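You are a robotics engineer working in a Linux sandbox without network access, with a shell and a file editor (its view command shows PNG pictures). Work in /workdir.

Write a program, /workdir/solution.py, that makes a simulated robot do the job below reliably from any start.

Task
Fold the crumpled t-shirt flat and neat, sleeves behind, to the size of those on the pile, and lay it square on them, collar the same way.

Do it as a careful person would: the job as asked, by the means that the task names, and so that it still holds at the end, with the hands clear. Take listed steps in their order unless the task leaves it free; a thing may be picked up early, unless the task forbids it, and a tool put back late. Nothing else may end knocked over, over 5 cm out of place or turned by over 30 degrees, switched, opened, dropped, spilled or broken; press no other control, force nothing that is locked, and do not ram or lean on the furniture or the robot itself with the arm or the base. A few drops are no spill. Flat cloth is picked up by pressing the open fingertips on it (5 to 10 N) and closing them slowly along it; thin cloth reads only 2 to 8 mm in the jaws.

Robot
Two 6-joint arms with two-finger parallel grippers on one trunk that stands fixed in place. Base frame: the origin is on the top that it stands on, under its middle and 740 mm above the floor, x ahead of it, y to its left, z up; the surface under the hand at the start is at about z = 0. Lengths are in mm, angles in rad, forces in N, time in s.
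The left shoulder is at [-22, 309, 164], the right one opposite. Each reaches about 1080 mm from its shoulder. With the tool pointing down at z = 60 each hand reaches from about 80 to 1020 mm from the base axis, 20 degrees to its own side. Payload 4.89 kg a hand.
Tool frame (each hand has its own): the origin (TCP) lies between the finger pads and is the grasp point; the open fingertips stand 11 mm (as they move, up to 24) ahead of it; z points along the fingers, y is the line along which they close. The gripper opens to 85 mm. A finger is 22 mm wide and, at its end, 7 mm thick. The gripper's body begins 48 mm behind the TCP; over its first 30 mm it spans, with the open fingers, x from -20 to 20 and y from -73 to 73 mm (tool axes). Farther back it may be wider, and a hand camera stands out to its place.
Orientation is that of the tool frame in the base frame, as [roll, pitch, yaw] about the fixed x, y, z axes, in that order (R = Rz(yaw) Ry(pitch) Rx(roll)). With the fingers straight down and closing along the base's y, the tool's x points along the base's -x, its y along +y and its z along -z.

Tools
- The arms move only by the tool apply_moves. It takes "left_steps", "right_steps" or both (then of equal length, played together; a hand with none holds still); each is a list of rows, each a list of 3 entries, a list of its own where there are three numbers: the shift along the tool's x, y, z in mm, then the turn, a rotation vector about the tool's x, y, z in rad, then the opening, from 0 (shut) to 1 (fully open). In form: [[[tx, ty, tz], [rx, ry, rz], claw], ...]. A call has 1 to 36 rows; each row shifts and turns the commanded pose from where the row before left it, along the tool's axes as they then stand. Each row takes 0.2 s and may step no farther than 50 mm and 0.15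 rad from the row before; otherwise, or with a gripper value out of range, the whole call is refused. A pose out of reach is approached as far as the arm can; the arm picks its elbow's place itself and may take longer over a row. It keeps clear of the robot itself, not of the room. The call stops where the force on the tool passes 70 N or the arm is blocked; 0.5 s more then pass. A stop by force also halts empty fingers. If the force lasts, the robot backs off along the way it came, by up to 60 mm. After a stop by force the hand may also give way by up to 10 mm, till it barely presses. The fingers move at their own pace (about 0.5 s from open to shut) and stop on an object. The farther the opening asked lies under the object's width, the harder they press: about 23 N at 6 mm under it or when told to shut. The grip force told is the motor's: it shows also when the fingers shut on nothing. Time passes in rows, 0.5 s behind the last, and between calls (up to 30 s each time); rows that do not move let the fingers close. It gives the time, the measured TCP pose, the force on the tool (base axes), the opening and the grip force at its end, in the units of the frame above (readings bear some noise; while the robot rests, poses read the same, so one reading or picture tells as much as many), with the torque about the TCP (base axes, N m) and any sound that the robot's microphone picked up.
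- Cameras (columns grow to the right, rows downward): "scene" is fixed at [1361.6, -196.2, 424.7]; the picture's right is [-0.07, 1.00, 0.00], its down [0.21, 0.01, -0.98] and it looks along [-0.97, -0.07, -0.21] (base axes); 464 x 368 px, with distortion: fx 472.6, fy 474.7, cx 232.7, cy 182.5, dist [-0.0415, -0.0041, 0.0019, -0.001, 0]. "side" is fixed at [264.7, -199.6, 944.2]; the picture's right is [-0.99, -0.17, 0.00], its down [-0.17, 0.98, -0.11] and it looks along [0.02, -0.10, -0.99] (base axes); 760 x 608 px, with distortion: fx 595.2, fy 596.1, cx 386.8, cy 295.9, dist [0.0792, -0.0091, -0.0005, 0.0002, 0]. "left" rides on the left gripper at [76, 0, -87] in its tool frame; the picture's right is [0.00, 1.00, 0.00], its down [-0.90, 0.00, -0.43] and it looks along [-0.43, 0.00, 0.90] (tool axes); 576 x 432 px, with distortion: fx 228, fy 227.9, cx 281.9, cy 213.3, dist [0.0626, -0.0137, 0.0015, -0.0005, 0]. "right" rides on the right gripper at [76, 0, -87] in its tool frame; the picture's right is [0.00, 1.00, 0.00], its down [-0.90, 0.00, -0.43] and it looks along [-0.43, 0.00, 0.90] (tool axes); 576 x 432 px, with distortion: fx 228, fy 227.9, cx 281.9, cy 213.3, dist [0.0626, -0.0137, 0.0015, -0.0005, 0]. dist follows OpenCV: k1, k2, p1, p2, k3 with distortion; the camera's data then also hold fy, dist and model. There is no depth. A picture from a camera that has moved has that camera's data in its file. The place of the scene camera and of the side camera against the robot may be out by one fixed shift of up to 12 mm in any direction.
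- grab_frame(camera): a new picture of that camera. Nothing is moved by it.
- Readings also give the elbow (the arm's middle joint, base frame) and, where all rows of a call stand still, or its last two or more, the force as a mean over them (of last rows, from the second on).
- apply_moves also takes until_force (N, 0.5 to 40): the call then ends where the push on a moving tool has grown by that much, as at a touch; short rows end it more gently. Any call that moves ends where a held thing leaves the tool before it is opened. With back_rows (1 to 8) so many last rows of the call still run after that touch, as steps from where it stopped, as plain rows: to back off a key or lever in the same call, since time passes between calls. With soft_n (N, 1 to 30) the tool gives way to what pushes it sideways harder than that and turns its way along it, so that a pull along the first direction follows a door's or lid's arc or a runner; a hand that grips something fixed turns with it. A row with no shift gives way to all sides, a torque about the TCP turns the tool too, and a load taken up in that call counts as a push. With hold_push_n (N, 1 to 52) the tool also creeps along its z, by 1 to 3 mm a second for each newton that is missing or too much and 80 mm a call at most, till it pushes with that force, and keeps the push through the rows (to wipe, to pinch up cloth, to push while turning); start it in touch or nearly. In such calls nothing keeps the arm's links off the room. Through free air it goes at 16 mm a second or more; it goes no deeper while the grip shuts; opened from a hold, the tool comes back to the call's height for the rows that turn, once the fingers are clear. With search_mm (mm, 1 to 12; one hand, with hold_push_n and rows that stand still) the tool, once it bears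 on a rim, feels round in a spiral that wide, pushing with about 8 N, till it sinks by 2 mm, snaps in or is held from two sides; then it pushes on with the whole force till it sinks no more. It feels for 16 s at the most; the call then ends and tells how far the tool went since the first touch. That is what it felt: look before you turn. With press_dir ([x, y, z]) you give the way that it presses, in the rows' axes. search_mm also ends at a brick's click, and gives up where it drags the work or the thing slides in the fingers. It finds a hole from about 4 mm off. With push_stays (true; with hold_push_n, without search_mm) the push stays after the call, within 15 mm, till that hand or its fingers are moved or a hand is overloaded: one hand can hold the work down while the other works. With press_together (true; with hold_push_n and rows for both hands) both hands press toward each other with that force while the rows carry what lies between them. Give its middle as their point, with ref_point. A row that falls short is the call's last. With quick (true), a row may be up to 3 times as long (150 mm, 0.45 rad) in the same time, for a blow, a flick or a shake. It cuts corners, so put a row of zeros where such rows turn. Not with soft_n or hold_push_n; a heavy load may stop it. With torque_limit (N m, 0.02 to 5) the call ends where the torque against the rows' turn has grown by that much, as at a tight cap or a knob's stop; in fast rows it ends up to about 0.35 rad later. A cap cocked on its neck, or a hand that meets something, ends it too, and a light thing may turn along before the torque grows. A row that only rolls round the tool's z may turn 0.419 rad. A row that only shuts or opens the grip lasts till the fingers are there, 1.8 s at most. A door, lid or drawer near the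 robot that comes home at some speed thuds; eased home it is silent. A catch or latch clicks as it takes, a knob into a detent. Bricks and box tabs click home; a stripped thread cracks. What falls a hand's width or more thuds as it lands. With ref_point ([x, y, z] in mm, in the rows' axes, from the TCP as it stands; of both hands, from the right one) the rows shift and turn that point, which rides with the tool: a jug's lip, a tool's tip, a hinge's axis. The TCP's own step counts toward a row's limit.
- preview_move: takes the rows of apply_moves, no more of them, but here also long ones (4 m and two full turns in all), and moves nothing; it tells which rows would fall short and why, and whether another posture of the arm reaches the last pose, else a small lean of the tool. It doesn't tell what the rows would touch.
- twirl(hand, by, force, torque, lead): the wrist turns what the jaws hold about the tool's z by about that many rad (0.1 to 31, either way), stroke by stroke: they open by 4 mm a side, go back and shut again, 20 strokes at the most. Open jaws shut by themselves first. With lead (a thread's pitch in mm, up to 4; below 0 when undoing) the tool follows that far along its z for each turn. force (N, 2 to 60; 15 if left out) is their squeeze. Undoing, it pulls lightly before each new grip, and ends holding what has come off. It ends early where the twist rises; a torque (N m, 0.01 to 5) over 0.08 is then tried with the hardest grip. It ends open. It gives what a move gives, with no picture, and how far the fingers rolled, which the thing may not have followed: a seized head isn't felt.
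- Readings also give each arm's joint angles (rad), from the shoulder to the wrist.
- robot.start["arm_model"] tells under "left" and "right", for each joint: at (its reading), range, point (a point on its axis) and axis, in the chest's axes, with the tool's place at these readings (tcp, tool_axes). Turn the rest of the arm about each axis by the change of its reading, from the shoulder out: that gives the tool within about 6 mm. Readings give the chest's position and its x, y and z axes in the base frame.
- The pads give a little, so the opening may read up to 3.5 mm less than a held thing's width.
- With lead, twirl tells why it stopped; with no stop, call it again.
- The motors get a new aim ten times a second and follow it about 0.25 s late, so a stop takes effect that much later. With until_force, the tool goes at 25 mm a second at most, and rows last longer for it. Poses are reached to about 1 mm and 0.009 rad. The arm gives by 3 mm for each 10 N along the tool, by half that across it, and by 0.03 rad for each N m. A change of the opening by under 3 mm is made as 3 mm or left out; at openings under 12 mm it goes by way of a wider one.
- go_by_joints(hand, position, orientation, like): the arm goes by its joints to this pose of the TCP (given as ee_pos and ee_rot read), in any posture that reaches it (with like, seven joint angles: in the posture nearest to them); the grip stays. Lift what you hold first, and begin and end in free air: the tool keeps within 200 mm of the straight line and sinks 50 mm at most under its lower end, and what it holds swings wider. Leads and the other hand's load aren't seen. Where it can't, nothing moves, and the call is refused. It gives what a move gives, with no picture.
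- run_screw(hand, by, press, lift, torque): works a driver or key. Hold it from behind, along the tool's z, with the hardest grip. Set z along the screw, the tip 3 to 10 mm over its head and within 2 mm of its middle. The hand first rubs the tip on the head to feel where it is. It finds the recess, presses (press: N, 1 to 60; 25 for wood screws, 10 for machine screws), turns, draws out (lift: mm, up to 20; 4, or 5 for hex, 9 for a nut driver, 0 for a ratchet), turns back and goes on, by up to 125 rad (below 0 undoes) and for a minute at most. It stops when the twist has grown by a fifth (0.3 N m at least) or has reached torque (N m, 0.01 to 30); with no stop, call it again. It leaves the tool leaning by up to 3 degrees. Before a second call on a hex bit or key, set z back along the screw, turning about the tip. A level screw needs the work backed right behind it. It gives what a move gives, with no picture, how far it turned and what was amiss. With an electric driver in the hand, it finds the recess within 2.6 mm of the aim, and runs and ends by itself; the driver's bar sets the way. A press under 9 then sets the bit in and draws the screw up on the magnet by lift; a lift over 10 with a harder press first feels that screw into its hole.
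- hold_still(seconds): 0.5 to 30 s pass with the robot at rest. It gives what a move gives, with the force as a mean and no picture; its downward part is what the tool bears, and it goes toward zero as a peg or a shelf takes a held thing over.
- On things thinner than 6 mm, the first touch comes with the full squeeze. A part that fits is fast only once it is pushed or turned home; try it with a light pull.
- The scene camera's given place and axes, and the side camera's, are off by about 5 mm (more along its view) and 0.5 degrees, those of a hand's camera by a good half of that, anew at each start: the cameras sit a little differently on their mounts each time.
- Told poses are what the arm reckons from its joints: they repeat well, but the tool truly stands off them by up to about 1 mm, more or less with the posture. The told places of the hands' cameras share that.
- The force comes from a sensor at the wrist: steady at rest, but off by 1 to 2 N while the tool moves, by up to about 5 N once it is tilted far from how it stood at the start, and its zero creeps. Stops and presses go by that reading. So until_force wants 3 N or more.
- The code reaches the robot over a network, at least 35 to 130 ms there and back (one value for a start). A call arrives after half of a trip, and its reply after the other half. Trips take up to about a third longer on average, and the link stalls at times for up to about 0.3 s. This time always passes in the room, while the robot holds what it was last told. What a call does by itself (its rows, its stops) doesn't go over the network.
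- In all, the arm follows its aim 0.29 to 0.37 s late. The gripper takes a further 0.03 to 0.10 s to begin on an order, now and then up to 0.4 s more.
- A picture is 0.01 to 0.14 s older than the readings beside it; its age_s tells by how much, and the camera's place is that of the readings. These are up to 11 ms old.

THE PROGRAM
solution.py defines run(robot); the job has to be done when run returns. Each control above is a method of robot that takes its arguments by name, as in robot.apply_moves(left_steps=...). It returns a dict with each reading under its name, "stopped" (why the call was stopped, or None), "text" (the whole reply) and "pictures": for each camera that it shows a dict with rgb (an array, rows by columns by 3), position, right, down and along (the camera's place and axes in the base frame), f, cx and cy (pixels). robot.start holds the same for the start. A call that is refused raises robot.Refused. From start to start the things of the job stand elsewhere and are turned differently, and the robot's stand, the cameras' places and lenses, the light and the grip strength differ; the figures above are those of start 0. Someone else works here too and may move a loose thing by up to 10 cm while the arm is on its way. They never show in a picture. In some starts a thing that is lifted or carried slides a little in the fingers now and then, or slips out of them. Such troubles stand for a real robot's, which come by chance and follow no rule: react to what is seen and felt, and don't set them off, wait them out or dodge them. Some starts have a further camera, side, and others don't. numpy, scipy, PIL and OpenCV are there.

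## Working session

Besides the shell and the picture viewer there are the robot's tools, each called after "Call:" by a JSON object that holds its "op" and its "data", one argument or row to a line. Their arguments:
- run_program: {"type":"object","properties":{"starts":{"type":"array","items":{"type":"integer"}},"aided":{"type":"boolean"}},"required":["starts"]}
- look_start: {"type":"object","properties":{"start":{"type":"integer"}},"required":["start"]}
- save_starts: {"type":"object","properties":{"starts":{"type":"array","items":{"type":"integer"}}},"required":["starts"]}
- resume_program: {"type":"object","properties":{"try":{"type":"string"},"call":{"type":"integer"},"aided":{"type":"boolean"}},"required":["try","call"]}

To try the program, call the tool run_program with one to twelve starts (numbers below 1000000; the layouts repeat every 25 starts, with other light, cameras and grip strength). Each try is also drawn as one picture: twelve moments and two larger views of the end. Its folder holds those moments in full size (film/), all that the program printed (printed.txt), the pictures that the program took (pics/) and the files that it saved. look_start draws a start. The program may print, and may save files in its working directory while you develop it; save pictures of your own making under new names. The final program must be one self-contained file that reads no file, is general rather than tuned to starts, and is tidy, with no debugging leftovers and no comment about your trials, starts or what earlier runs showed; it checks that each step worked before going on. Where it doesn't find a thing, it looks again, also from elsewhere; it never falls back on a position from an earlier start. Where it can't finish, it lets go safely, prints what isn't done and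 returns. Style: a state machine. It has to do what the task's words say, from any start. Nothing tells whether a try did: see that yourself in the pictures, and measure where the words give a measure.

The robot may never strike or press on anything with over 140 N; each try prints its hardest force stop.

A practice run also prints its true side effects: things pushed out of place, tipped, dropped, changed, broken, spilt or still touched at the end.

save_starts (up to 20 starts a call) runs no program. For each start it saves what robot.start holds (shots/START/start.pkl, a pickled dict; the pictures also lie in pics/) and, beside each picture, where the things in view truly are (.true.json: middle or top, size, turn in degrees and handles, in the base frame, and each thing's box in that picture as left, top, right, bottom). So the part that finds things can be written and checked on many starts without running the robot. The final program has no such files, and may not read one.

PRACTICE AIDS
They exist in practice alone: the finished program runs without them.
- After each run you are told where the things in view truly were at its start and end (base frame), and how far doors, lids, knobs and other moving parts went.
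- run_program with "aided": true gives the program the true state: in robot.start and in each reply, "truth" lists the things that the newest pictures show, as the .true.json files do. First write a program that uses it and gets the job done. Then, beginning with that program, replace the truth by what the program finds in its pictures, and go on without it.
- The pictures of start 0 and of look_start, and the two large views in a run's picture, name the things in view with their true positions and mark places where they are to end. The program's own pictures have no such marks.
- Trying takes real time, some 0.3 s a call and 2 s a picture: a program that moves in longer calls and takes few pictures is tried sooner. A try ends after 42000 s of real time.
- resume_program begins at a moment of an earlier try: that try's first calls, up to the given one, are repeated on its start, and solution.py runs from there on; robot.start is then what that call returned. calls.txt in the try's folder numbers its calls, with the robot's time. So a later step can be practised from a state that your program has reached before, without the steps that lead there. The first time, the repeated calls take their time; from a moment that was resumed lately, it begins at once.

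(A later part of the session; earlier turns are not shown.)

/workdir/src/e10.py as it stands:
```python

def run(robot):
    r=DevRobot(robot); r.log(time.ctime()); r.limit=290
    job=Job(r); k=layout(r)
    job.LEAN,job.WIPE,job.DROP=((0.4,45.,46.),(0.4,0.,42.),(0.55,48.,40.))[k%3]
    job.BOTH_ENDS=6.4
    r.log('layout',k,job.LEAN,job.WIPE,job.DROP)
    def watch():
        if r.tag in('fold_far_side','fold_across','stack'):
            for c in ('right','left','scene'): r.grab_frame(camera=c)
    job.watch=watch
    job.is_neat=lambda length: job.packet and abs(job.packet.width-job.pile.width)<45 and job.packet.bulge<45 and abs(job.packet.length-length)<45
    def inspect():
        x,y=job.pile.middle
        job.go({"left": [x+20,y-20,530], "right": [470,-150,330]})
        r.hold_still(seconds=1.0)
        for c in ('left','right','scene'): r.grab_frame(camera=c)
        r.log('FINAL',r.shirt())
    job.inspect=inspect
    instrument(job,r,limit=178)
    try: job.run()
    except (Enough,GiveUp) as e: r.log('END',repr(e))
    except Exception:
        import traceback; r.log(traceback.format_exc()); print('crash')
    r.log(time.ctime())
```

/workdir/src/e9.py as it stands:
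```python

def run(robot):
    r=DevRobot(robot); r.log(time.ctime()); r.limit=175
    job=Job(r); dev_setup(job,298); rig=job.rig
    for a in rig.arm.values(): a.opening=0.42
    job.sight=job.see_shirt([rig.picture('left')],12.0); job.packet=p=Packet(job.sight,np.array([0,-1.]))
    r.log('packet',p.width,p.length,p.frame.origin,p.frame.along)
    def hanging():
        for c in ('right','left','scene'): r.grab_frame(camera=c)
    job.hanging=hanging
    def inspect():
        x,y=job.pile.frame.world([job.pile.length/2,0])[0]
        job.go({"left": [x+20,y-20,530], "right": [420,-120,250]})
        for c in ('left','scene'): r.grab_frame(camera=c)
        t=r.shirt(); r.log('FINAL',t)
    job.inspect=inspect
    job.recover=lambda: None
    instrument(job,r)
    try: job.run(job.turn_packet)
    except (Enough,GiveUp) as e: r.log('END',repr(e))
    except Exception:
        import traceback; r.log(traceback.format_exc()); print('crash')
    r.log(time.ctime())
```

```bash
cd /workdir; ls; wc -l src/*.py e9.py e10.py mock.py; cat src/core.py
```

```text
pics
runs
shots
solution.py
src
start0
tools
view
    59 src/base0.py
   352 src/core.py
   298 src/core_old.py
    97 src/dev.py
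    16 src/e1.py
    25 src/e10.py
    34 src/e2.py
    18 src/e3.py
   104 src/e4.py
    22 src/e5.py
    25 src/e6.py
    24 src/e7.py
    35 src/e8.py
    23 src/e9.py
   497 src/job.py
   444 src/job_P.py
   439 src/job_P2.py
   465 src/job_T.py
   471 src/job_V1.py
   461 src/job_X.py
   482 src/job_Y.py
   281 src/see.py
   253 src/see_V1.py
   298 src/see_Y.py
  1205 src/solution_019.py
  6428 total
import math
from collections import namedtuple

import cv2
import numpy as np
from scipy.spatial.transform import Rotation

HANDS = ("left", "right")
QUARTER = math.pi / 2
UP = np.array([0.0, 0.0, 1.0])


# ---------------------------------------------------------------- geometry

def unit(v):
    v = np.asarray(v, float)
    return v / max(np.linalg.norm(v), 1e-9)


def dist(a, b):
    return float(np.linalg.norm(np.asarray(a, float)[:2] - np.asarray(b, float)[:2]))


def heading(v):
    return math.atan2(v[1], v[0])


def direction(angle):
    return np.array([math.cos(angle), math.sin(angle)])


def wrap(angle, period=2 * math.pi):
    return (angle + period / 2) % period - period / 2


def tool_axes(pose):
    """A pose is x, y, z, yaw and the lean (x, y) of the fingers out of straight down."""
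    lean = Rotation.from_rotvec([pose[5], -pose[4], 0.0])
    return (lean * Rotation.from_euler("z", pose[3])).as_matrix() @ np.diag([-1.0, 1.0, -1.0])


def pose_of(position, axes, near_yaw):
    z = axes[:, 2]
    lean = unit(z[:2]) * math.acos(np.clip(-z[2], -1, 1))
    upright = Rotation.from_rotvec([-lean[1], lean[0], 0.0]).as_matrix() @ axes
    yaw = near_yaw + wrap(heading(-upright[:, 0]) - near_yaw)
    return np.r_[position, yaw, lean]


def clearance(limbs, others):
    """The smallest gap between two sets of capsules."""
    (a, ra), (b, rb) = ((np.concatenate([np.linspace(p, q, 9) for p, q, _ in group]),
                         np.repeat([radius for _, _, radius in group], 9)) for group in (limbs, others))
    return float((np.linalg.norm(a[:, None] - b, axis=2) - ra[:, None] - rb).min())


# ---------------------------------------------------------------- the robot

class Stopped(Exception):
    """A move ended early: the cloth slipped out, or an arm met something."""


class Arm:
    """The build of one arm, its readings, and the pose and opening that it was last told."""
    UPPER, FORE, LINK, OFFSET, WRIST = 425.0, 392.0, 100.0, 133.0, 242.0
    NEAREST, SPAN, BACK = 280.0, 790.0, -160.0
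    LEANS = np.array([(x, y) for x in range(-36, 37) for y in range(-36, 37) if math.hypot(x, y) <= 36]) * 0.04

    def __init__(self, name, start):
        self.name = name
        self.base = np.array(start["arm_model"][name]["point"][0]) + start["chest position"]
        self.side = np.sign(self.base[1])
        self.opening, self.holding = 1.0, False
        self.read(start)
        self.pose = pose_of(self.position, self.turn, 0.0)

    def read(self, reply):
        self.position = np.array(reply[self.name + "_ee_pos"], float)
        self.turn = Rotation.from_euler("xyz", reply[self.name + "_ee_rot"]).as_matrix()
        self.force = np.array(reply[self.name + "_contact_force"], float)
        self.width = reply[self.name + "_width"]

    def plane(self, wrist):
        """The heading of the arm's plane, and how far along it a wrist place lies."""
        x, y = wrist[..., 0] - self.base[0], wrist[..., 1] - self.base[1]
        radius = np.maximum(np.hypot(x, y), self.OFFSET + 1)
        return np.arctan2(y, x) + self.side * np.arcsin(self.OFFSET / radius), np.sqrt(radius ** 2 - self.OFFSET ** 2)

    def rise(self, far, high):
        """The upper arm's slope that brings the forearm's end so far out and up."""
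        span = np.hypot(far, high)
        bend = (self.UPPER ** 2 + span ** 2 - self.FORE ** 2) / (2 * self.UPPER * span)
        return np.arctan2(high, far) + np.arccos(np.clip(bend, -1, 1))

    def limbs(self, pose=None):
        """The arm as capsules (end, end, radius), as it stands or at a pose."""
        tcp, (x, y, z) = (self.position, self.turn.T) if pose is None else (pose[:3], tool_axes(pose).T)
        base, wrist = self.base, tcp - self.WRIST * z
        ahead = np.r_[direction(self.plane(wrist)[0]), 0]
        out = self.side * np.cross(ahead, UP)
        link = self.side * unit(np.cross(out, z))
        knee = wrist - self.OFFSET * out - self.LINK * link
        rise = self.rise((knee - base) @ ahead, knee[2] - base[2])
        elbow = base + self.UPPER * (math.cos(rise) * ahead + math.sin(rise) * UP)
        return [(base * [1, 1, 0], base + 20 * UP, 78), (base, base + 163 * out, 68),
                (base + 138 * out, elbow + 138 * out, 60), (elbow + 163 * out, elbow + 7 * out, 68),
                (elbow + 7 * out, knee + 7 * out, 50), (knee - 13 * out, knee + self.OFFSET * out, 52),
                (wrist - 120 * link, wrist, 52), (wrist - 25 * z, tcp - 90 * z, 52),
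                (tcp - 90 * z + 76 * x, tcp - 90 * z, 30), (tcp - 60 * z - 45 * y, tcp - 60 * z + 45 * y, 32),
                (tcp - 60 * z, tcp + 10 * z, 15 + self.width / 2)]

    def reaches(self, place, leans, slack=0.0):
        """For each lean of the tool, whether the arm gets to the place clear of its own base."""
        angle = np.maximum(np.linalg.norm(leans, axis=-1), 1e-6)
        z = np.stack([leans[..., 0] * np.sin(angle) / angle, leans[..., 1] * np.sin(angle) / angle, -np.cos(angle)], -1)
        wrist = np.asarray(place, float) - self.WRIST * z
        plane, far = self.plane(wrist)
        ahead = z[..., 0] * np.cos(plane) + z[..., 1] * np.sin(plane)
        outward = np.arctan2(ahead, -z[..., 2])
        knee = far - self.LINK * np.cos(outward), wrist[..., 2] - self.base[2] - self.LINK * np.sin(outward)
        elbow = self.base[0] + self.UPPER * np.cos(self.rise(*knee)) * np.cos(plane) + np.minimum(163 * self.side * np.sin(plane), -25)
        nearest = self.NEAREST - np.interp(place[2], [300, 600], [0, 90])
        return ((np.hypot(far, self.OFFSET) > nearest - slack) & (np.hypot(*knee) < self.SPAN + slack)
                & (elbow > self.BACK - slack) & (np.hypot(ahead, z[..., 2]) > 0.45))

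    def lean_for(self, place, along=None, prefer=(0.0, 0.0), slack=0.0):
        """The lean nearest to the preferred one, best along a given line, that reaches a place."""
        prefer = np.asarray(prefer, float)
        if self.reaches(place, prefer, slack):
            return prefer
        leans = self.LEANS[self.reaches(place, self.LEANS, slack)]
        if not len(leans):
            return unit(np.asarray(place[:2]) - self.base[:2]) * 1.2
        cost = np.linalg.norm(leans - prefer, axis=1)
        if along is not None:
            cost += 2.5 * np.abs((leans - prefer) @ [-along[1], along[0]])
        return leans[np.argmin(cost)]

    def at(self, place, yaw=None, along=None, prefer=(0.0, 0.0)):
        return np.r_[place, self.pose[3] if yaw is None else yaw, self.lean_for(place, along, prefer)]

    def can_roll(self, pose):
        return abs(self.plane(pose[:3] - self.WRIST * tool_axes(pose)[:, 2])[0] - pose[3]) < 2.85

    def way(self, begin, end, count):
        """Evenly spaced poses from one to another, leaning where the straight way is out of reach."""
        poses = np.linspace(begin, end, count + 1)
        knots = np.linspace(begin, end, 7)
        if not all(self.reaches(knot[:3], knot[4:], 15.0) for knot in knots[1:-1]):
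            for knot in knots[1:-1]:
                knot[4:] = self.lean_for(knot[:3], prefer=knot[4:], slack=5.0)
            for axis in (4, 5):
                poses[:, axis] = np.interp(np.linspace(0, 6, count + 1), range(7), knots[:, axis])
        return poses


class Rig:
    """Both arms: straight moves, the fingers and the hands' cameras."""

    def __init__(self, robot):
        self.robot = robot
        self.arm = {hand: Arm(hand, robot.start) for hand in HANDS}

    def __getitem__(self, hand):
        return self.arm[hand]

    def play(self, rows, **options):
        """Runs one call; returns why it failed, if it did."""
        holders = [arm for arm in self.arm.values() if arm.holding and arm.opening == 0]
        reply = self.robot.apply_moves(**{hand + "_steps": r for hand, r in rows.items()}, **options)
        for arm in self.arm.values():
            arm.read(reply)
            arm.holding = arm.opening == 0 and arm.width > 1.15
        return reply["stopped"] or (None if all(arm.holding for arm in holders) else "the cloth slipped out")

    def resync(self, hands, always=False):
        for hand in hands:
            arm = self.arm[hand]
            if Rotation.from_matrix(arm.turn.T @ tool_axes(arm.pose)).magnitude() > 0.06:
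                arm.pose = pose_of(arm.position, arm.turn, arm.pose[3])
            elif always or np.linalg.norm(arm.position - arm.pose[:3]) > 9:
                arm.pose = np.r_[arm.position, arm.pose[3:]]

    def tracks(self, paths, paces):
        """The poses of each row, the hands keeping step from one pose of their paths to the next."""
        track = {hand: [self.arm[hand].pose] for hand in paths}
        most = 0.27 if max(paces) > 50 else 0.12
        for k, pace in enumerate(paces):
            ends = {hand: np.asarray(path[min(k, len(path) - 1)], float) for hand, path in paths.items()}
            least = max(np.linalg.norm((end - track[hand][-1])[:3]) / pace for hand, end in ends.items())
            for count in range(max(math.ceil(least), 1), 99):
                legs = {hand: self.arm[hand].way(track[hand][-1], end, count) for hand, end in ends.items()}
                steps = np.concatenate([np.diff(leg, axis=0) for leg in legs.values()])
                if np.hypot(steps[:, 3], np.linalg.norm(steps[:, 4:], axis=1)).max() < most:
                    break
            for hand, leg in legs.items():
                track[hand] += list(leg[1:])
        return track

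    def room(self, paths):
        """The least gap between the two arms on their way through these poses."""
        track = self.tracks(paths, [60.0] * max(len(path) for path in paths.values()))
        count = len(next(iter(track.values())))
        limbs = [[arm.limbs(pose) for pose in track[hand][1:]] if hand in track else [arm.limbs()] * (count - 1)
                 for hand, arm in self.arm.items()]
        return min(map(clearance, *limbs))

    def move(self, paths, pace=48.0, opening=None, **options):
        """Moves the hands together through their poses, at so many mm a row."""
        paces = np.broadcast_to(pace, max(len(path) for path in paths.values()))
        track, rows = self.tracks(paths, paces), {}
        for hand, poses in track.items():
            if opening is not None:
                self.arm[hand].opening = opening
            axes = [tool_axes(pose) for pose in poses]
            rows[hand] = [[(axes[i].T @ (poses[i + 1] - poses[i])[:3]).tolist(),
                           Rotation.from_matrix(axes[i].T @ axes[i + 1]).as_rotvec().tolist(), self.arm[hand].opening]
                          for i in range(len(poses) - 1)]
        if max(paces) > 50:
            options["quick"] = True
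        for first in range(0, len(next(iter(rows.values()))), 36):
            stopped = self.play({hand: r[first:first + 36] for hand, r in rows.items()}, **options)
            for hand in paths:
                arm, poses = self.arm[hand], track[hand][first:first + 37]
                arm.pose = min(poses, key=lambda p: np.linalg.norm(p[:3] - arm.position)) if stopped else poses[-1]
            self.resync(paths, always=bool(stopped))
            if stopped:
                raise Stopped(stopped)

    def fingers(self, hands, openings, **options):
        for hand in hands:
            self.arm[hand].opening = openings[-1]
        rows = [[[0, 0, 0], [0, 0, 0], float(opening)] for opening in openings]
        self.play({hand: rows for hand in hands}, **options)
        self.resync(hands, always=bool(options))

    def picture(self, camera):
        return View(self.robot.grab_frame(camera=camera)["pictures"][camera], camera, self.arm)


# ---------------------------------------------------------------- pictures

class View:
    """One picture of a hand's camera, with what of it is hidden by the robot."""

    def __init__(self, picture, camera, arms):
        self.rgb = np.asarray(picture["rgb"])
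        self.place = np.array(picture["position"], float)
        self.axes = np.array([picture[k] for k in ("right", "down", "along")], float)
        self.focal = np.array([picture["f"], picture.get("fy", picture["f"])], float)
        self.centre = np.array([picture["cx"], picture["cy"]], float)
        self.lens = list(picture.get("dist", [0.0] * 5))
        self.clear = np.ones(self.rgb.shape[:2], np.uint8)
        for hand, arm in arms.items():
            self.hide(arm.limbs()[:5] if hand == camera else arm.limbs())
        tips = arms[camera].position + 27 * arms[camera].turn[:, 2] + 14 * arms[camera].turn[:, 0]
        self.clear[int(self.project(tips)[1]):] = 0

    def hide(self, limbs):
        circle = np.array([direction(a) for a in np.linspace(0, 2 * math.pi, 12, endpoint=False)])
        for a, b, radius in limbs:
            for ball in np.linspace(a, b, int(np.linalg.norm(b - a) / 25) + 2):
                ray = ball - self.place
                far = np.linalg.norm(ray)
                if far < 1.1 * radius:
                    continue
                side = unit(np.cross(ray, self.axes[0] + 0.01))
                ring = ball + circle @ [side, np.cross(unit(ray), side)] * radius / math.sqrt(1 - (radius / far) ** 2)
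                u, v, ok = self.project(ring)
                if ok.sum() >= 3:
                    cv2.fillConvexPoly(self.clear, cv2.convexHull(np.c_[u, v][ok].astype(np.int32)), 0)

    def project(self, points):
        local = (np.asarray(points, np.float32) - self.place.astype(np.float32)) @ self.axes.T.astype(np.float32)
        depth = np.maximum(local[..., 2], 1.0)
        x, y = local[..., 0] / depth, local[..., 1] / depth
        r2 = np.minimum(x * x + y * y, 4.0)
        k1, k2, p1, p2, k3 = self.lens
        gain = 1 + r2 * (k1 + r2 * (k2 + r2 * k3))
        u = (x * gain + 2 * p1 * x * y + p2 * (r2 + 2 * x * x)) * float(self.focal[0]) + float(self.centre[0])
        v = (y * gain + 2 * p2 * x * y + p1 * (r2 + 2 * y * y)) * float(self.focal[1]) + float(self.centre[1])
        return u, v, (local[..., 2] > 1) & (x * x + y * y < 36)


class Plan:
    """Pictures laid together as seen from straight above, at one height; colours are relative to the table's."""
    LOW, HIGH, CELL, WORK = np.array([-100.0, -1020.0]), (800.0, 620.0), 2.0, 530.0

    def __init__(self, views, z=4.0):
        xs, ys = (np.arange(a, b, self.CELL, dtype=np.float32) for a, b in zip(self.LOW, self.HIGH))
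        grid = np.stack(np.broadcast_arrays(xs[:, None], ys[None, :], np.float32(z)), -1)
        self.xy = grid[..., :2]
        best = np.zeros(grid.shape[:2], np.float32)
        self.colour = np.zeros(grid.shape, np.float32)
        for view in views:
            u, v, ok = view.project(grid)
            u, v = np.where(ok, u, -9).astype(np.float32), v.astype(np.float32)
            seen = cv2.remap(view.clear, u, v, cv2.INTER_NEAREST) > 0
            seen &= (u > 2) & (v > 2) & (u < view.rgb.shape[1] - 3) & (v < view.rgb.shape[0] - 3)
            near = seen & (grid[..., 0] < self.WORK)
            if near.sum() < 500:
                continue
            colour = cv2.remap(cv2.GaussianBlur(view.rgb.astype(np.float32), (0, 0), 0.6) + 6, u, v, cv2.INTER_LINEAR)
            samples = colour[near][::7]
            colour /= np.median(samples[samples.sum(1) >= np.percentile(samples.sum(1), 75)], axis=0)
            ray = grid - view.place.astype(np.float32)
            worth = seen * np.abs(ray[..., 2]) * 1e6 / np.einsum("ijk,ijk->ij", ray, ray) ** 1.5
            better = worth > best
            best[better], self.colour[better] = worth[better], colour[better]
        self.seen = best > 0
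        self.tint = np.log((self.colour[..., 2] + 1e-3) / (self.colour[..., 0] + 1e-3))
        self.blue = cv2.morphologyEx((self.tint > 0.5).astype(np.uint8), cv2.MORPH_OPEN, disc(1))
        sharp, soft = (cv2.GaussianBlur(self.colour.mean(2), (0, 0), size) + 1e-3 for size in (0.6, 3.0))
        self.grain = np.clip(sharp / soft - 1, -0.025, 0.025)

    def places(self, pixels):
        return self.LOW + np.asarray(pixels, float).reshape(-1, 2)[:, ::-1] * self.CELL

    def pixels(self, places):
        return np.round((np.asarray(places, float).reshape(-1, 2) - self.LOW)[:, ::-1] / self.CELL).astype(np.int32)

    def sample(self, image, places):
        columns, rows = np.clip(self.pixels(places), 0, np.array(image.shape[1::-1]) - 1).T
        return image[rows, columns]

    def front_edge(self):
        """How far ahead the table ends: where the ground darkens most, in the median over its width."""
        light, ground = self.colour[..., 1], self.seen & (cv2.dilate(self.blue, disc(4)) == 0) & (self.xy[..., 0] > 300)
        fall = np.where(ground[:-6] & ground[6:], light[:-6] - light[6:], 0)
        columns = fall.max(0) > 0.15
        return float(np.median(self.xy[fall.argmax(0)[columns] + 3, 0, 0])) if columns.any() else math.inf


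def disc(radius):
    return cv2.getStructuringElement(cv2.MORPH_ELLIPSE, (2 * radius + 1, 2 * radius + 1))


def signed_distance(inside):
    """The distance to a mask's border in cells, below zero within it."""
    within, without = (cv2.distanceTransform(m.astype(np.uint8), cv2.DIST_L2, 5) for m in (inside > 0, inside == 0))
    return np.where(inside > 0, 0.5 - within, without - 0.5).astype(np.float32)


def patches(mask, least):
    """The mask's connected parts with their holes filled, the largest first."""
    contours = cv2.findContours(mask.astype(np.uint8), cv2.RETR_EXTERNAL, cv2.CHAIN_APPROX_NONE)[0]
    contours = sorted((c for c in contours if cv2.contourArea(c) * Plan.CELL ** 2 > least), key=cv2.contourArea)
    return [cv2.fillPoly(np.zeros(mask.shape, np.uint8), [c], 1) for c in contours[::-1]]


def rim(mask):
    return max(cv2.findContours(mask, cv2.RETR_EXTERNAL, cv2.CHAIN_APPROX_NONE)[0], key=len)[:, 0]wc: e9.py: No such file or directory
wc: e10.py: No such file or directory
wc: mock.py: No such file or directory
```

```bash
cd /workdir; cat src/see.py
```

```text
class Outline:
    """A t-shirt's outline, flat or folded down to a size: u across from the middle, v down from the collar's tips."""
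    LENGTH, HALF, NECK = 660.0, 236.0, (0.0, 17.0)
    SIDE = np.array([(0, 17), (45, 12), (78, 0), (93, 18), (206, 68), (365, 185), (277, 307), (HALF, 283), (HALF, LENGTH)])
    CELL, LOW = 4.0, np.array([-1000.0, -700.0])
    AROUND = np.stack(np.meshgrid(*[[0, -1, 1]] * 3), -1).reshape(-1, 3) * [1 / 280, 1, 1]

    def __init__(self, width=None, length=LENGTH):
        side = self.SIDE if width is None else np.r_[self.SIDE[:4], [(width / 2, self.top(width / 2)), (width / 2, length)]]
        self.corners = np.r_[side, side[:0:-1] * [-1, 1]]
        inside = np.zeros((2000, 2000), np.uint8)
        cv2.fillPoly(inside, [np.round(self.corners - self.LOW).astype(np.int32)], 1)
        self.field = np.ascontiguousarray(signed_distance(inside)[::int(self.CELL), ::int(self.CELL)])

    def outside(self, u, v):
        """How far points lie outside the outline; below zero within it."""
        column, row = (((np.atleast_2d(w) - low) / self.CELL).astype(np.float32) for w, low in zip((u, v), self.LOW))
        return cv2.remap(self.field, column, row, cv2.INTER_LINEAR, borderMode=cv2.BORDER_REPLICATE)

    @classmethod
    def top(cls, u):
        return float(np.interp(abs(u), cls.SIDE[:6, 0], cls.SIDE[:6, 1]))

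    @staticmethod
    def material(poses, spots):
        """The (u, v) of spots; a pose is the shirt's turn and the (u, v) of the spots' origin."""
        turn, u, v = (np.reshape(poses, (-1, 3))[:, k, None].astype(np.float32) for k in range(3))
        a, b = np.asarray(spots, np.float32).reshape(-1, 2).T
        return u + b * np.cos(turn) + a * np.sin(turn), v + b * np.sin(turn) - a * np.cos(turn)

    @staticmethod
    def spots(pose, points):
        du, dv = (np.reshape(points, (-1, 2)) - pose[1:]).T
        return np.c_[du * math.sin(pose[0]) - dv * math.cos(pose[0]), du * math.cos(pose[0]) + dv * math.sin(pose[0])]

    def settle(self, pose, spots, weights, stiffness=0.0, steps=(8, 6, 4, 3, 2, 1, 1)):
        """The pose near a given one that best lays the outline on spots of a border."""
        first = pose
        for step in steps:
            tries = pose + self.AROUND * step
            costs = np.minimum(np.abs(self.outside(*self.material(tries, spots))), 10 + 2 * step) @ weights
            pose = tries[np.argmin(costs / weights.sum() + stiffness * np.abs(tries - first) @ [280, 1, 1])]
        return pose


class Frame:
    """Axes on the table: a along a line, b to its right."""

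    def __init__(self, origin, along):
        self.origin, self.along = np.asarray(origin, float), unit(along)
        self.across, self.stretch = self.along[::-1] * [1, -1], 1.0

    def local(self, places):
        return (np.reshape(places, (-1, 2)) - self.origin) @ np.array([self.along / self.stretch, self.across]).T

    def world(self, spots):
        return self.origin + np.reshape(spots, (-1, 2)) @ np.array([self.along * self.stretch, self.across])


class Sight:
    """What one look shows of the loose shirt: where it lies, and where the table is bare."""

    def __init__(self, plan, cloth, known):
        self.plan, self.cloth = plan, cloth
        self.bare = known & (1 - cloth)
        self.gap = signed_distance(cloth) * plan.CELL
        self.middle = plan.xy[cloth > 0].mean(0)
        self.rim = plan.places(rim(cloth))
        self.border = self.rim[plan.sample(cv2.erode(known | cloth, disc(3)), self.rim) > 0]
        self.area = float(cloth.sum()) * plan.CELL ** 2

    def depth(self, places):
        return -self.plan.sample(self.gap, places)

    def inward(self, place, depth):
        """The nearest place that lies so deep within the cloth, and the way in."""
        deep = self.plan.xy[self.gap <= -min(depth, -self.gap.min())]
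        grip = deep[np.argmin(np.linalg.norm(deep - place, axis=1))].astype(float)
        cloth = self.plan.xy[self.cloth > 0]
        return grip, heading(cloth[np.linalg.norm(cloth - grip, axis=1) < 90].mean(0) - place)

    def print_area(self, corners):
        """How much print shows on the cloth within some corners."""
        zone = cv2.fillConvexPoly(np.zeros_like(self.cloth), self.plan.pixels(corners), 1) > 0
        return float((zone & (self.gap < -8) & (self.plan.tint < 0.5) & self.plan.seen).sum()) * self.plan.CELL ** 2


FLAT = Outline()
Grip = namedtuple("Grip", "point place half cost")


class Lay:
    """The outline fitted to a shirt that lies folded over once, along the line that it was held by."""
    MIRROR, STRETCHES = np.array([[1, 1], [1, -1]]), (0.97, 0.985, 1.0, 1.015, 1.03, 1.045)

    def __init__(self, sight, held, points=None):
        """held are the places where the hands let go, points the (u, v) that they held, if known."""
        self.sight, self.points = sight, None if points is None else np.abs(points)
        self.crease = self.find_crease(held)
        sparse = np.zeros(sight.cloth.shape, bool)
        sparse[::18, ::18] = True
        groups = [sight.border[::max(1, len(sight.border) // 130)], sight.plan.xy[sparse & (sight.gap < -12)],
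                  sight.plan.xy[sparse & (sight.bare > 0) & (sight.gap > 12) & (sight.gap < 170)]]
        groups = [spots[spots[:, 1] > 18] for spots in map(self.crease.local, groups)]
        self.kind = np.concatenate([np.full(len(spots), k) for k, spots in enumerate(groups)])
        self.spots = np.concatenate(groups)
        self.held = self.crease.local(held) * [1, 0]
        nearest = np.linalg.norm(self.spots[:, None] - self.held, axis=2).min(1)
        weights = np.interp(nearest, [60, 200], [0.3 if points is None else 0.8, 1.0]) * np.array([1.0, 0.5, 0.5])[self.kind]
        self.weights = (weights / max(weights[self.kind == 0].sum(), 1)).astype(np.float32)
        self.halves, self.misfit = self.search() if len(groups[0]) > 20 else (np.zeros((2, 3)), 9.0)
        self.collar = None
        collar, support = self.fitted(Outline.NECK, range(-60, 61, 15), 0.0)
        if support > 0.65:
            self.collar = collar

    def find_crease(self, held):
        crease = Frame(np.mean(held, axis=0), np.subtract(*held))
        for band in (70, 25, 10):
            a, b = crease.local(self.sight.border).T
            on = (np.abs(a) < dist(*held) / 2 - 50) & (np.abs(b) < band)
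            if on.sum() > 30:
                slope, offset = np.polyfit(a[on], b[on], 1)
                crease = Frame(crease.origin + offset * crease.across, crease.along + slope * crease.across)
        return crease

    def misfits(self, halves, stretch, cap, step=1):
        """How badly each pair of poses, for the half as it lies and the half folded over, explains the sight."""
        spots, kind = self.spots[::step] / [stretch, 1], self.kind[::step]
        out = np.minimum(*(FLAT.outside(*FLAT.material(halves[:, k], spots * self.MIRROR[k])) for k in (0, 1)))
        wrong = np.maximum(out * (kind != 2), -out * (kind != 1))
        u, v = FLAT.material(halves.mean(1), self.held)
        off = FLAT.outside(u, v) if self.points is None else np.hypot(np.abs(u) - self.points[:, 0], v - self.points[:, 1]) - 15
        loose = np.clip(off - 30, 0, 100).sum(1)
        apart = np.abs(halves[:, 0] - halves[:, 1]) @ [280, 1, 1]
        return np.minimum(wrong, cap) @ self.weights[::step] * step / cap + loose / 400 + apart / 1000 + abs(stretch - 1) / 2

    def refine(self, halves, stretch, rounds):
        moves = np.concatenate([Outline.AROUND[:, None] * np.array(which)[:, None] for which in ((1, 1), (1, 0), (0, 1))])
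        for step, cap, keep in rounds:
            tries = halves[:keep, None] + moves * step
            costs = self.misfits(tries.reshape(-1, 2, 3), stretch, cap).reshape(len(tries), -1)
            halves = tries[range(len(tries)), costs.argmin(1)][np.argsort(costs.min(1))]
        return float(costs.min()), stretch, halves

    def search(self):
        """Tries all poses coarsely, then refines the best with the shirt a little longer or shorter."""
        grid = np.meshgrid(np.radians(np.arange(-180, 180, 6)), np.arange(0, 250, 25), np.arange(50, 660, 25))
        halves = np.stack(grid, -1).reshape(-1, 1, 3).repeat(2, axis=1)
        halves = halves[np.argsort(self.misfits(halves, 1.0, 45, 2))]
        halves = self.refine(halves, 1.0, ((14, 40, 120), (12, 35, 100), (10, 30, 70), (8, 30, 50)))[2]
        rounds = ((12, 25, 24), (8, 25, 16), (8, 25, 10), (6, 25, 8), (4, 25, 5), (4, 25, 3), (2, 25, 2), (2, 25, 1), (1, 25, 1))
        misfit, self.crease.stretch, halves = min(self.refine(halves, stretch, rounds) for stretch in self.STRETCHES)
        self.held[:, 0] /= self.crease.stretch
        return halves[0], misfit

    def half_of(self, point):
        return int(sum(FLAT.spots(pose, point)[0, 1] for pose in self.halves) < 0)

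    def on_half(self, half, pose, points):
        return self.crease.world(FLAT.spots(pose, points) * self.MIRROR[half])

    def place(self, point, pose=None):
        half = self.half_of(point)
        return self.on_half(half, self.halves[half] if pose is None else pose, point)[0]

    def fitted(self, point, shifts=(0,), stiffness=0.06):
        """The pose by the border round one point alone, and how much of that border bears it out."""
        half = self.half_of(point)
        by_collar = self.collar is not None and point[1] < 200 and half == self.half_of(Outline.NECK)
        pose = self.collar if by_collar else self.halves[half]
        centre = FLAT.spots(pose, point)[0]
        spots = self.crease.local(self.sight.border)
        spots = spots[spots[:, 1] > 18] * self.MIRROR[half] - centre
        if len(spots) == 0:
            return pose, 0.0
        weights = np.exp(-(np.sum(spots ** 2, axis=1) / 140 ** 2) ** 2) + 1e-6
        poses = [FLAT.settle(np.r_[pose[0], point] + [0, shift, 0], spots, weights, stiffness) for shift in shifts]
        off = np.abs(FLAT.outside(*FLAT.material(poses, spots)))
        best = np.argmin(np.minimum(off, 12) @ weights)
        return np.r_[poses[best][0], np.ravel(FLAT.material(poses[best], -centre))], (off[best] < 7) @ weights * Plan.CELL / 250

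    def locate(self, point):
        pose, support = self.fitted(point)
        return self.place(point, pose), support

    def grip(self, point):
        """A pinch at a point of the shirt, if nothing but that part of it would be caught."""
        place, support = self.locate(point)
        a, b = self.crease.local(place)[0]
        other = 1 - self.half_of(point)
        clear = FLAT.outside(*FLAT.material(self.halves[other], [a, b] * self.MIRROR[other]))[0, 0]
        if b < 40 or clear < (4 if point[1] < 200 else 14) or support < 0.35 or self.sight.depth(place)[0] < 4:
            return None
        return Grip(point, place, 1 - other, 60 * max(0.0, 0.7 - support) + 1.2 * max(0.0, 26 - clear))

    def ends(self):
        """The (u, v) at the two ends of the crease, where the hands laid it down."""
        return np.array(FLAT.material(self.halves.mean(0), self.held))[:, 0].T

    def way(self, grip, step=(0, 1)):
        """The heading of a step in (u, v) from a grip."""
        return heading(np.subtract(*self.on_half(grip.half, self.halves[grip.half], [step, (0, 0)])))

    def lies_lengthwise(self):
        """Whether the crease runs down one side of the shirt, with the collar to the right."""
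        return self.misfit < 0.45 and abs(wrap(self.halves[0, 0] - math.pi)) < 0.35 and abs(self.halves[:, 1].mean()) > 70

    def far_side(self):
        return 1 if self.halves[:, 1].mean() < 0 else -1

    def creases(self):
        """How far from the shirt's middle a lengthwise crease runs, at the hem and at the shoulder."""
        hem, top = (self.fitted(point)[0] for point in ((self.far_side() * Outline.HALF, Outline.LENGTH), Outline.NECK))
        return np.array([abs(u - (v - at) * math.tan(turn)) for (turn, u, at), v in ((hem, 640), (top, 60))])

    def shows_front(self):
        """Whether the print or the deep curve of the front's neck band is to be seen."""
        half = self.half_of(Outline.NECK)
        pose = self.halves[half] if self.collar is None else self.collar
        turns = np.linspace(-0.5, 1.05, 30) * self.far_side()
        band = np.concatenate([np.c_[wide * np.sin(turns), 5 + deep * np.cos(turns)] for wide, deep in ((84, 90), (66, 70))])
        darkness = max(-self.sight.plan.sample(self.sight.plan.grain, self.on_half(half, pose, band + shift)).mean()
                       for shift in np.mgrid[-6:7:3, -10:11:2].reshape(2, -1).T)
        chest = self.on_half(half, pose, [(-110, 140), (110, 140), (110, 240), (-110, 240)])
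        self.darkness = darkness
        return darkness > 0.0075 or self.sight.print_area(chest) > 100


def median(values, otherwise):
    return float(np.median(values)) if len(values) else otherwise


class Packet:
    """A folded shirt's silhouette: its size, and axes with a from the collar's tips to the far end."""

    def __init__(self, sight, along=None):
        middle, sides, angle = cv2.minAreaRect(sight.rim.astype(np.float32))
        ways = [direction(math.radians(angle) + k * QUARTER) for k in range(4)]
        ways = ways[int(sides[0] < sides[1])::2] if along is None else [max(ways, key=lambda way: way @ along)]
        border = sight.border if len(sight.border) > 50 else sight.rim
        self.misfit, self.frame, self.width, self.length = min((self.fit(border, middle, way) for way in ways), key=lambda f: f[0])
        self.border = self.frame.local(border)
        a, b = self.border.T
        self.bulge = float(max(np.abs(b).max() - self.width / 2, a.max() - self.length, -a.min()))

    @property
    def middle(self):
        return self.frame.world([self.length / 2, 0])[0]

    def corners(self, end, inset):
        """The two spots on one end's edge that lie so far in from the sides, the one at +b first."""
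        spots = []
        for way in (1, -1):
            a, b = self.border.T * np.array([[1], [way]])
            away = np.abs(a - end) - (Outline.top(self.width / 2) if end == 0 else 0)
            across = median(b[(b > self.width / 4) & (away > 20) & (away < 70)], self.width / 2) - inset
            spots.append((median(a[(away < 70) & (np.abs(b - across) < 7)], end or Outline.top(across)), way * across))
        return np.array(spots)

    @staticmethod
    def fit(border, middle, way):
        frame = Frame(middle, way)
        for _ in range(2):
            a, b = frame.local(border).T
            sides = [(side * b > 0.3 * np.ptp(b)) & (a > a.min() + 70) & (a < a.max() - 25) for side in (1, -1)]
            if min(on.sum() for on in sides) < 12:
                return math.inf, frame, 0.0, 0.0
            lines = [np.polyfit(a[on], b[on], 1) for on in sides]
            slope, offset = np.mean(lines, axis=0)
            frame = Frame(frame.origin + offset * frame.across, frame.along + slope * frame.across)
        width = float(lines[0][1] - lines[1][1])
        a, b = frame.local(border).T
        top = (a < a.min() + 70) & (np.abs(b) < width / 2 - 15)
        shoulders = median(a[top] - [Outline.top(u) for u in b[top]], a.min())
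        length = median(a[(a > a.max() - 50) & (np.abs(b) < width / 2 - 25)], a.max()) - shoulders
        frame = Frame(frame.origin + shoulders * frame.along, frame.along)
        a, b = frame.local(border).T
        return float(np.abs(Outline(width, length).outside(b, a)).mean()), frame, width, length
```

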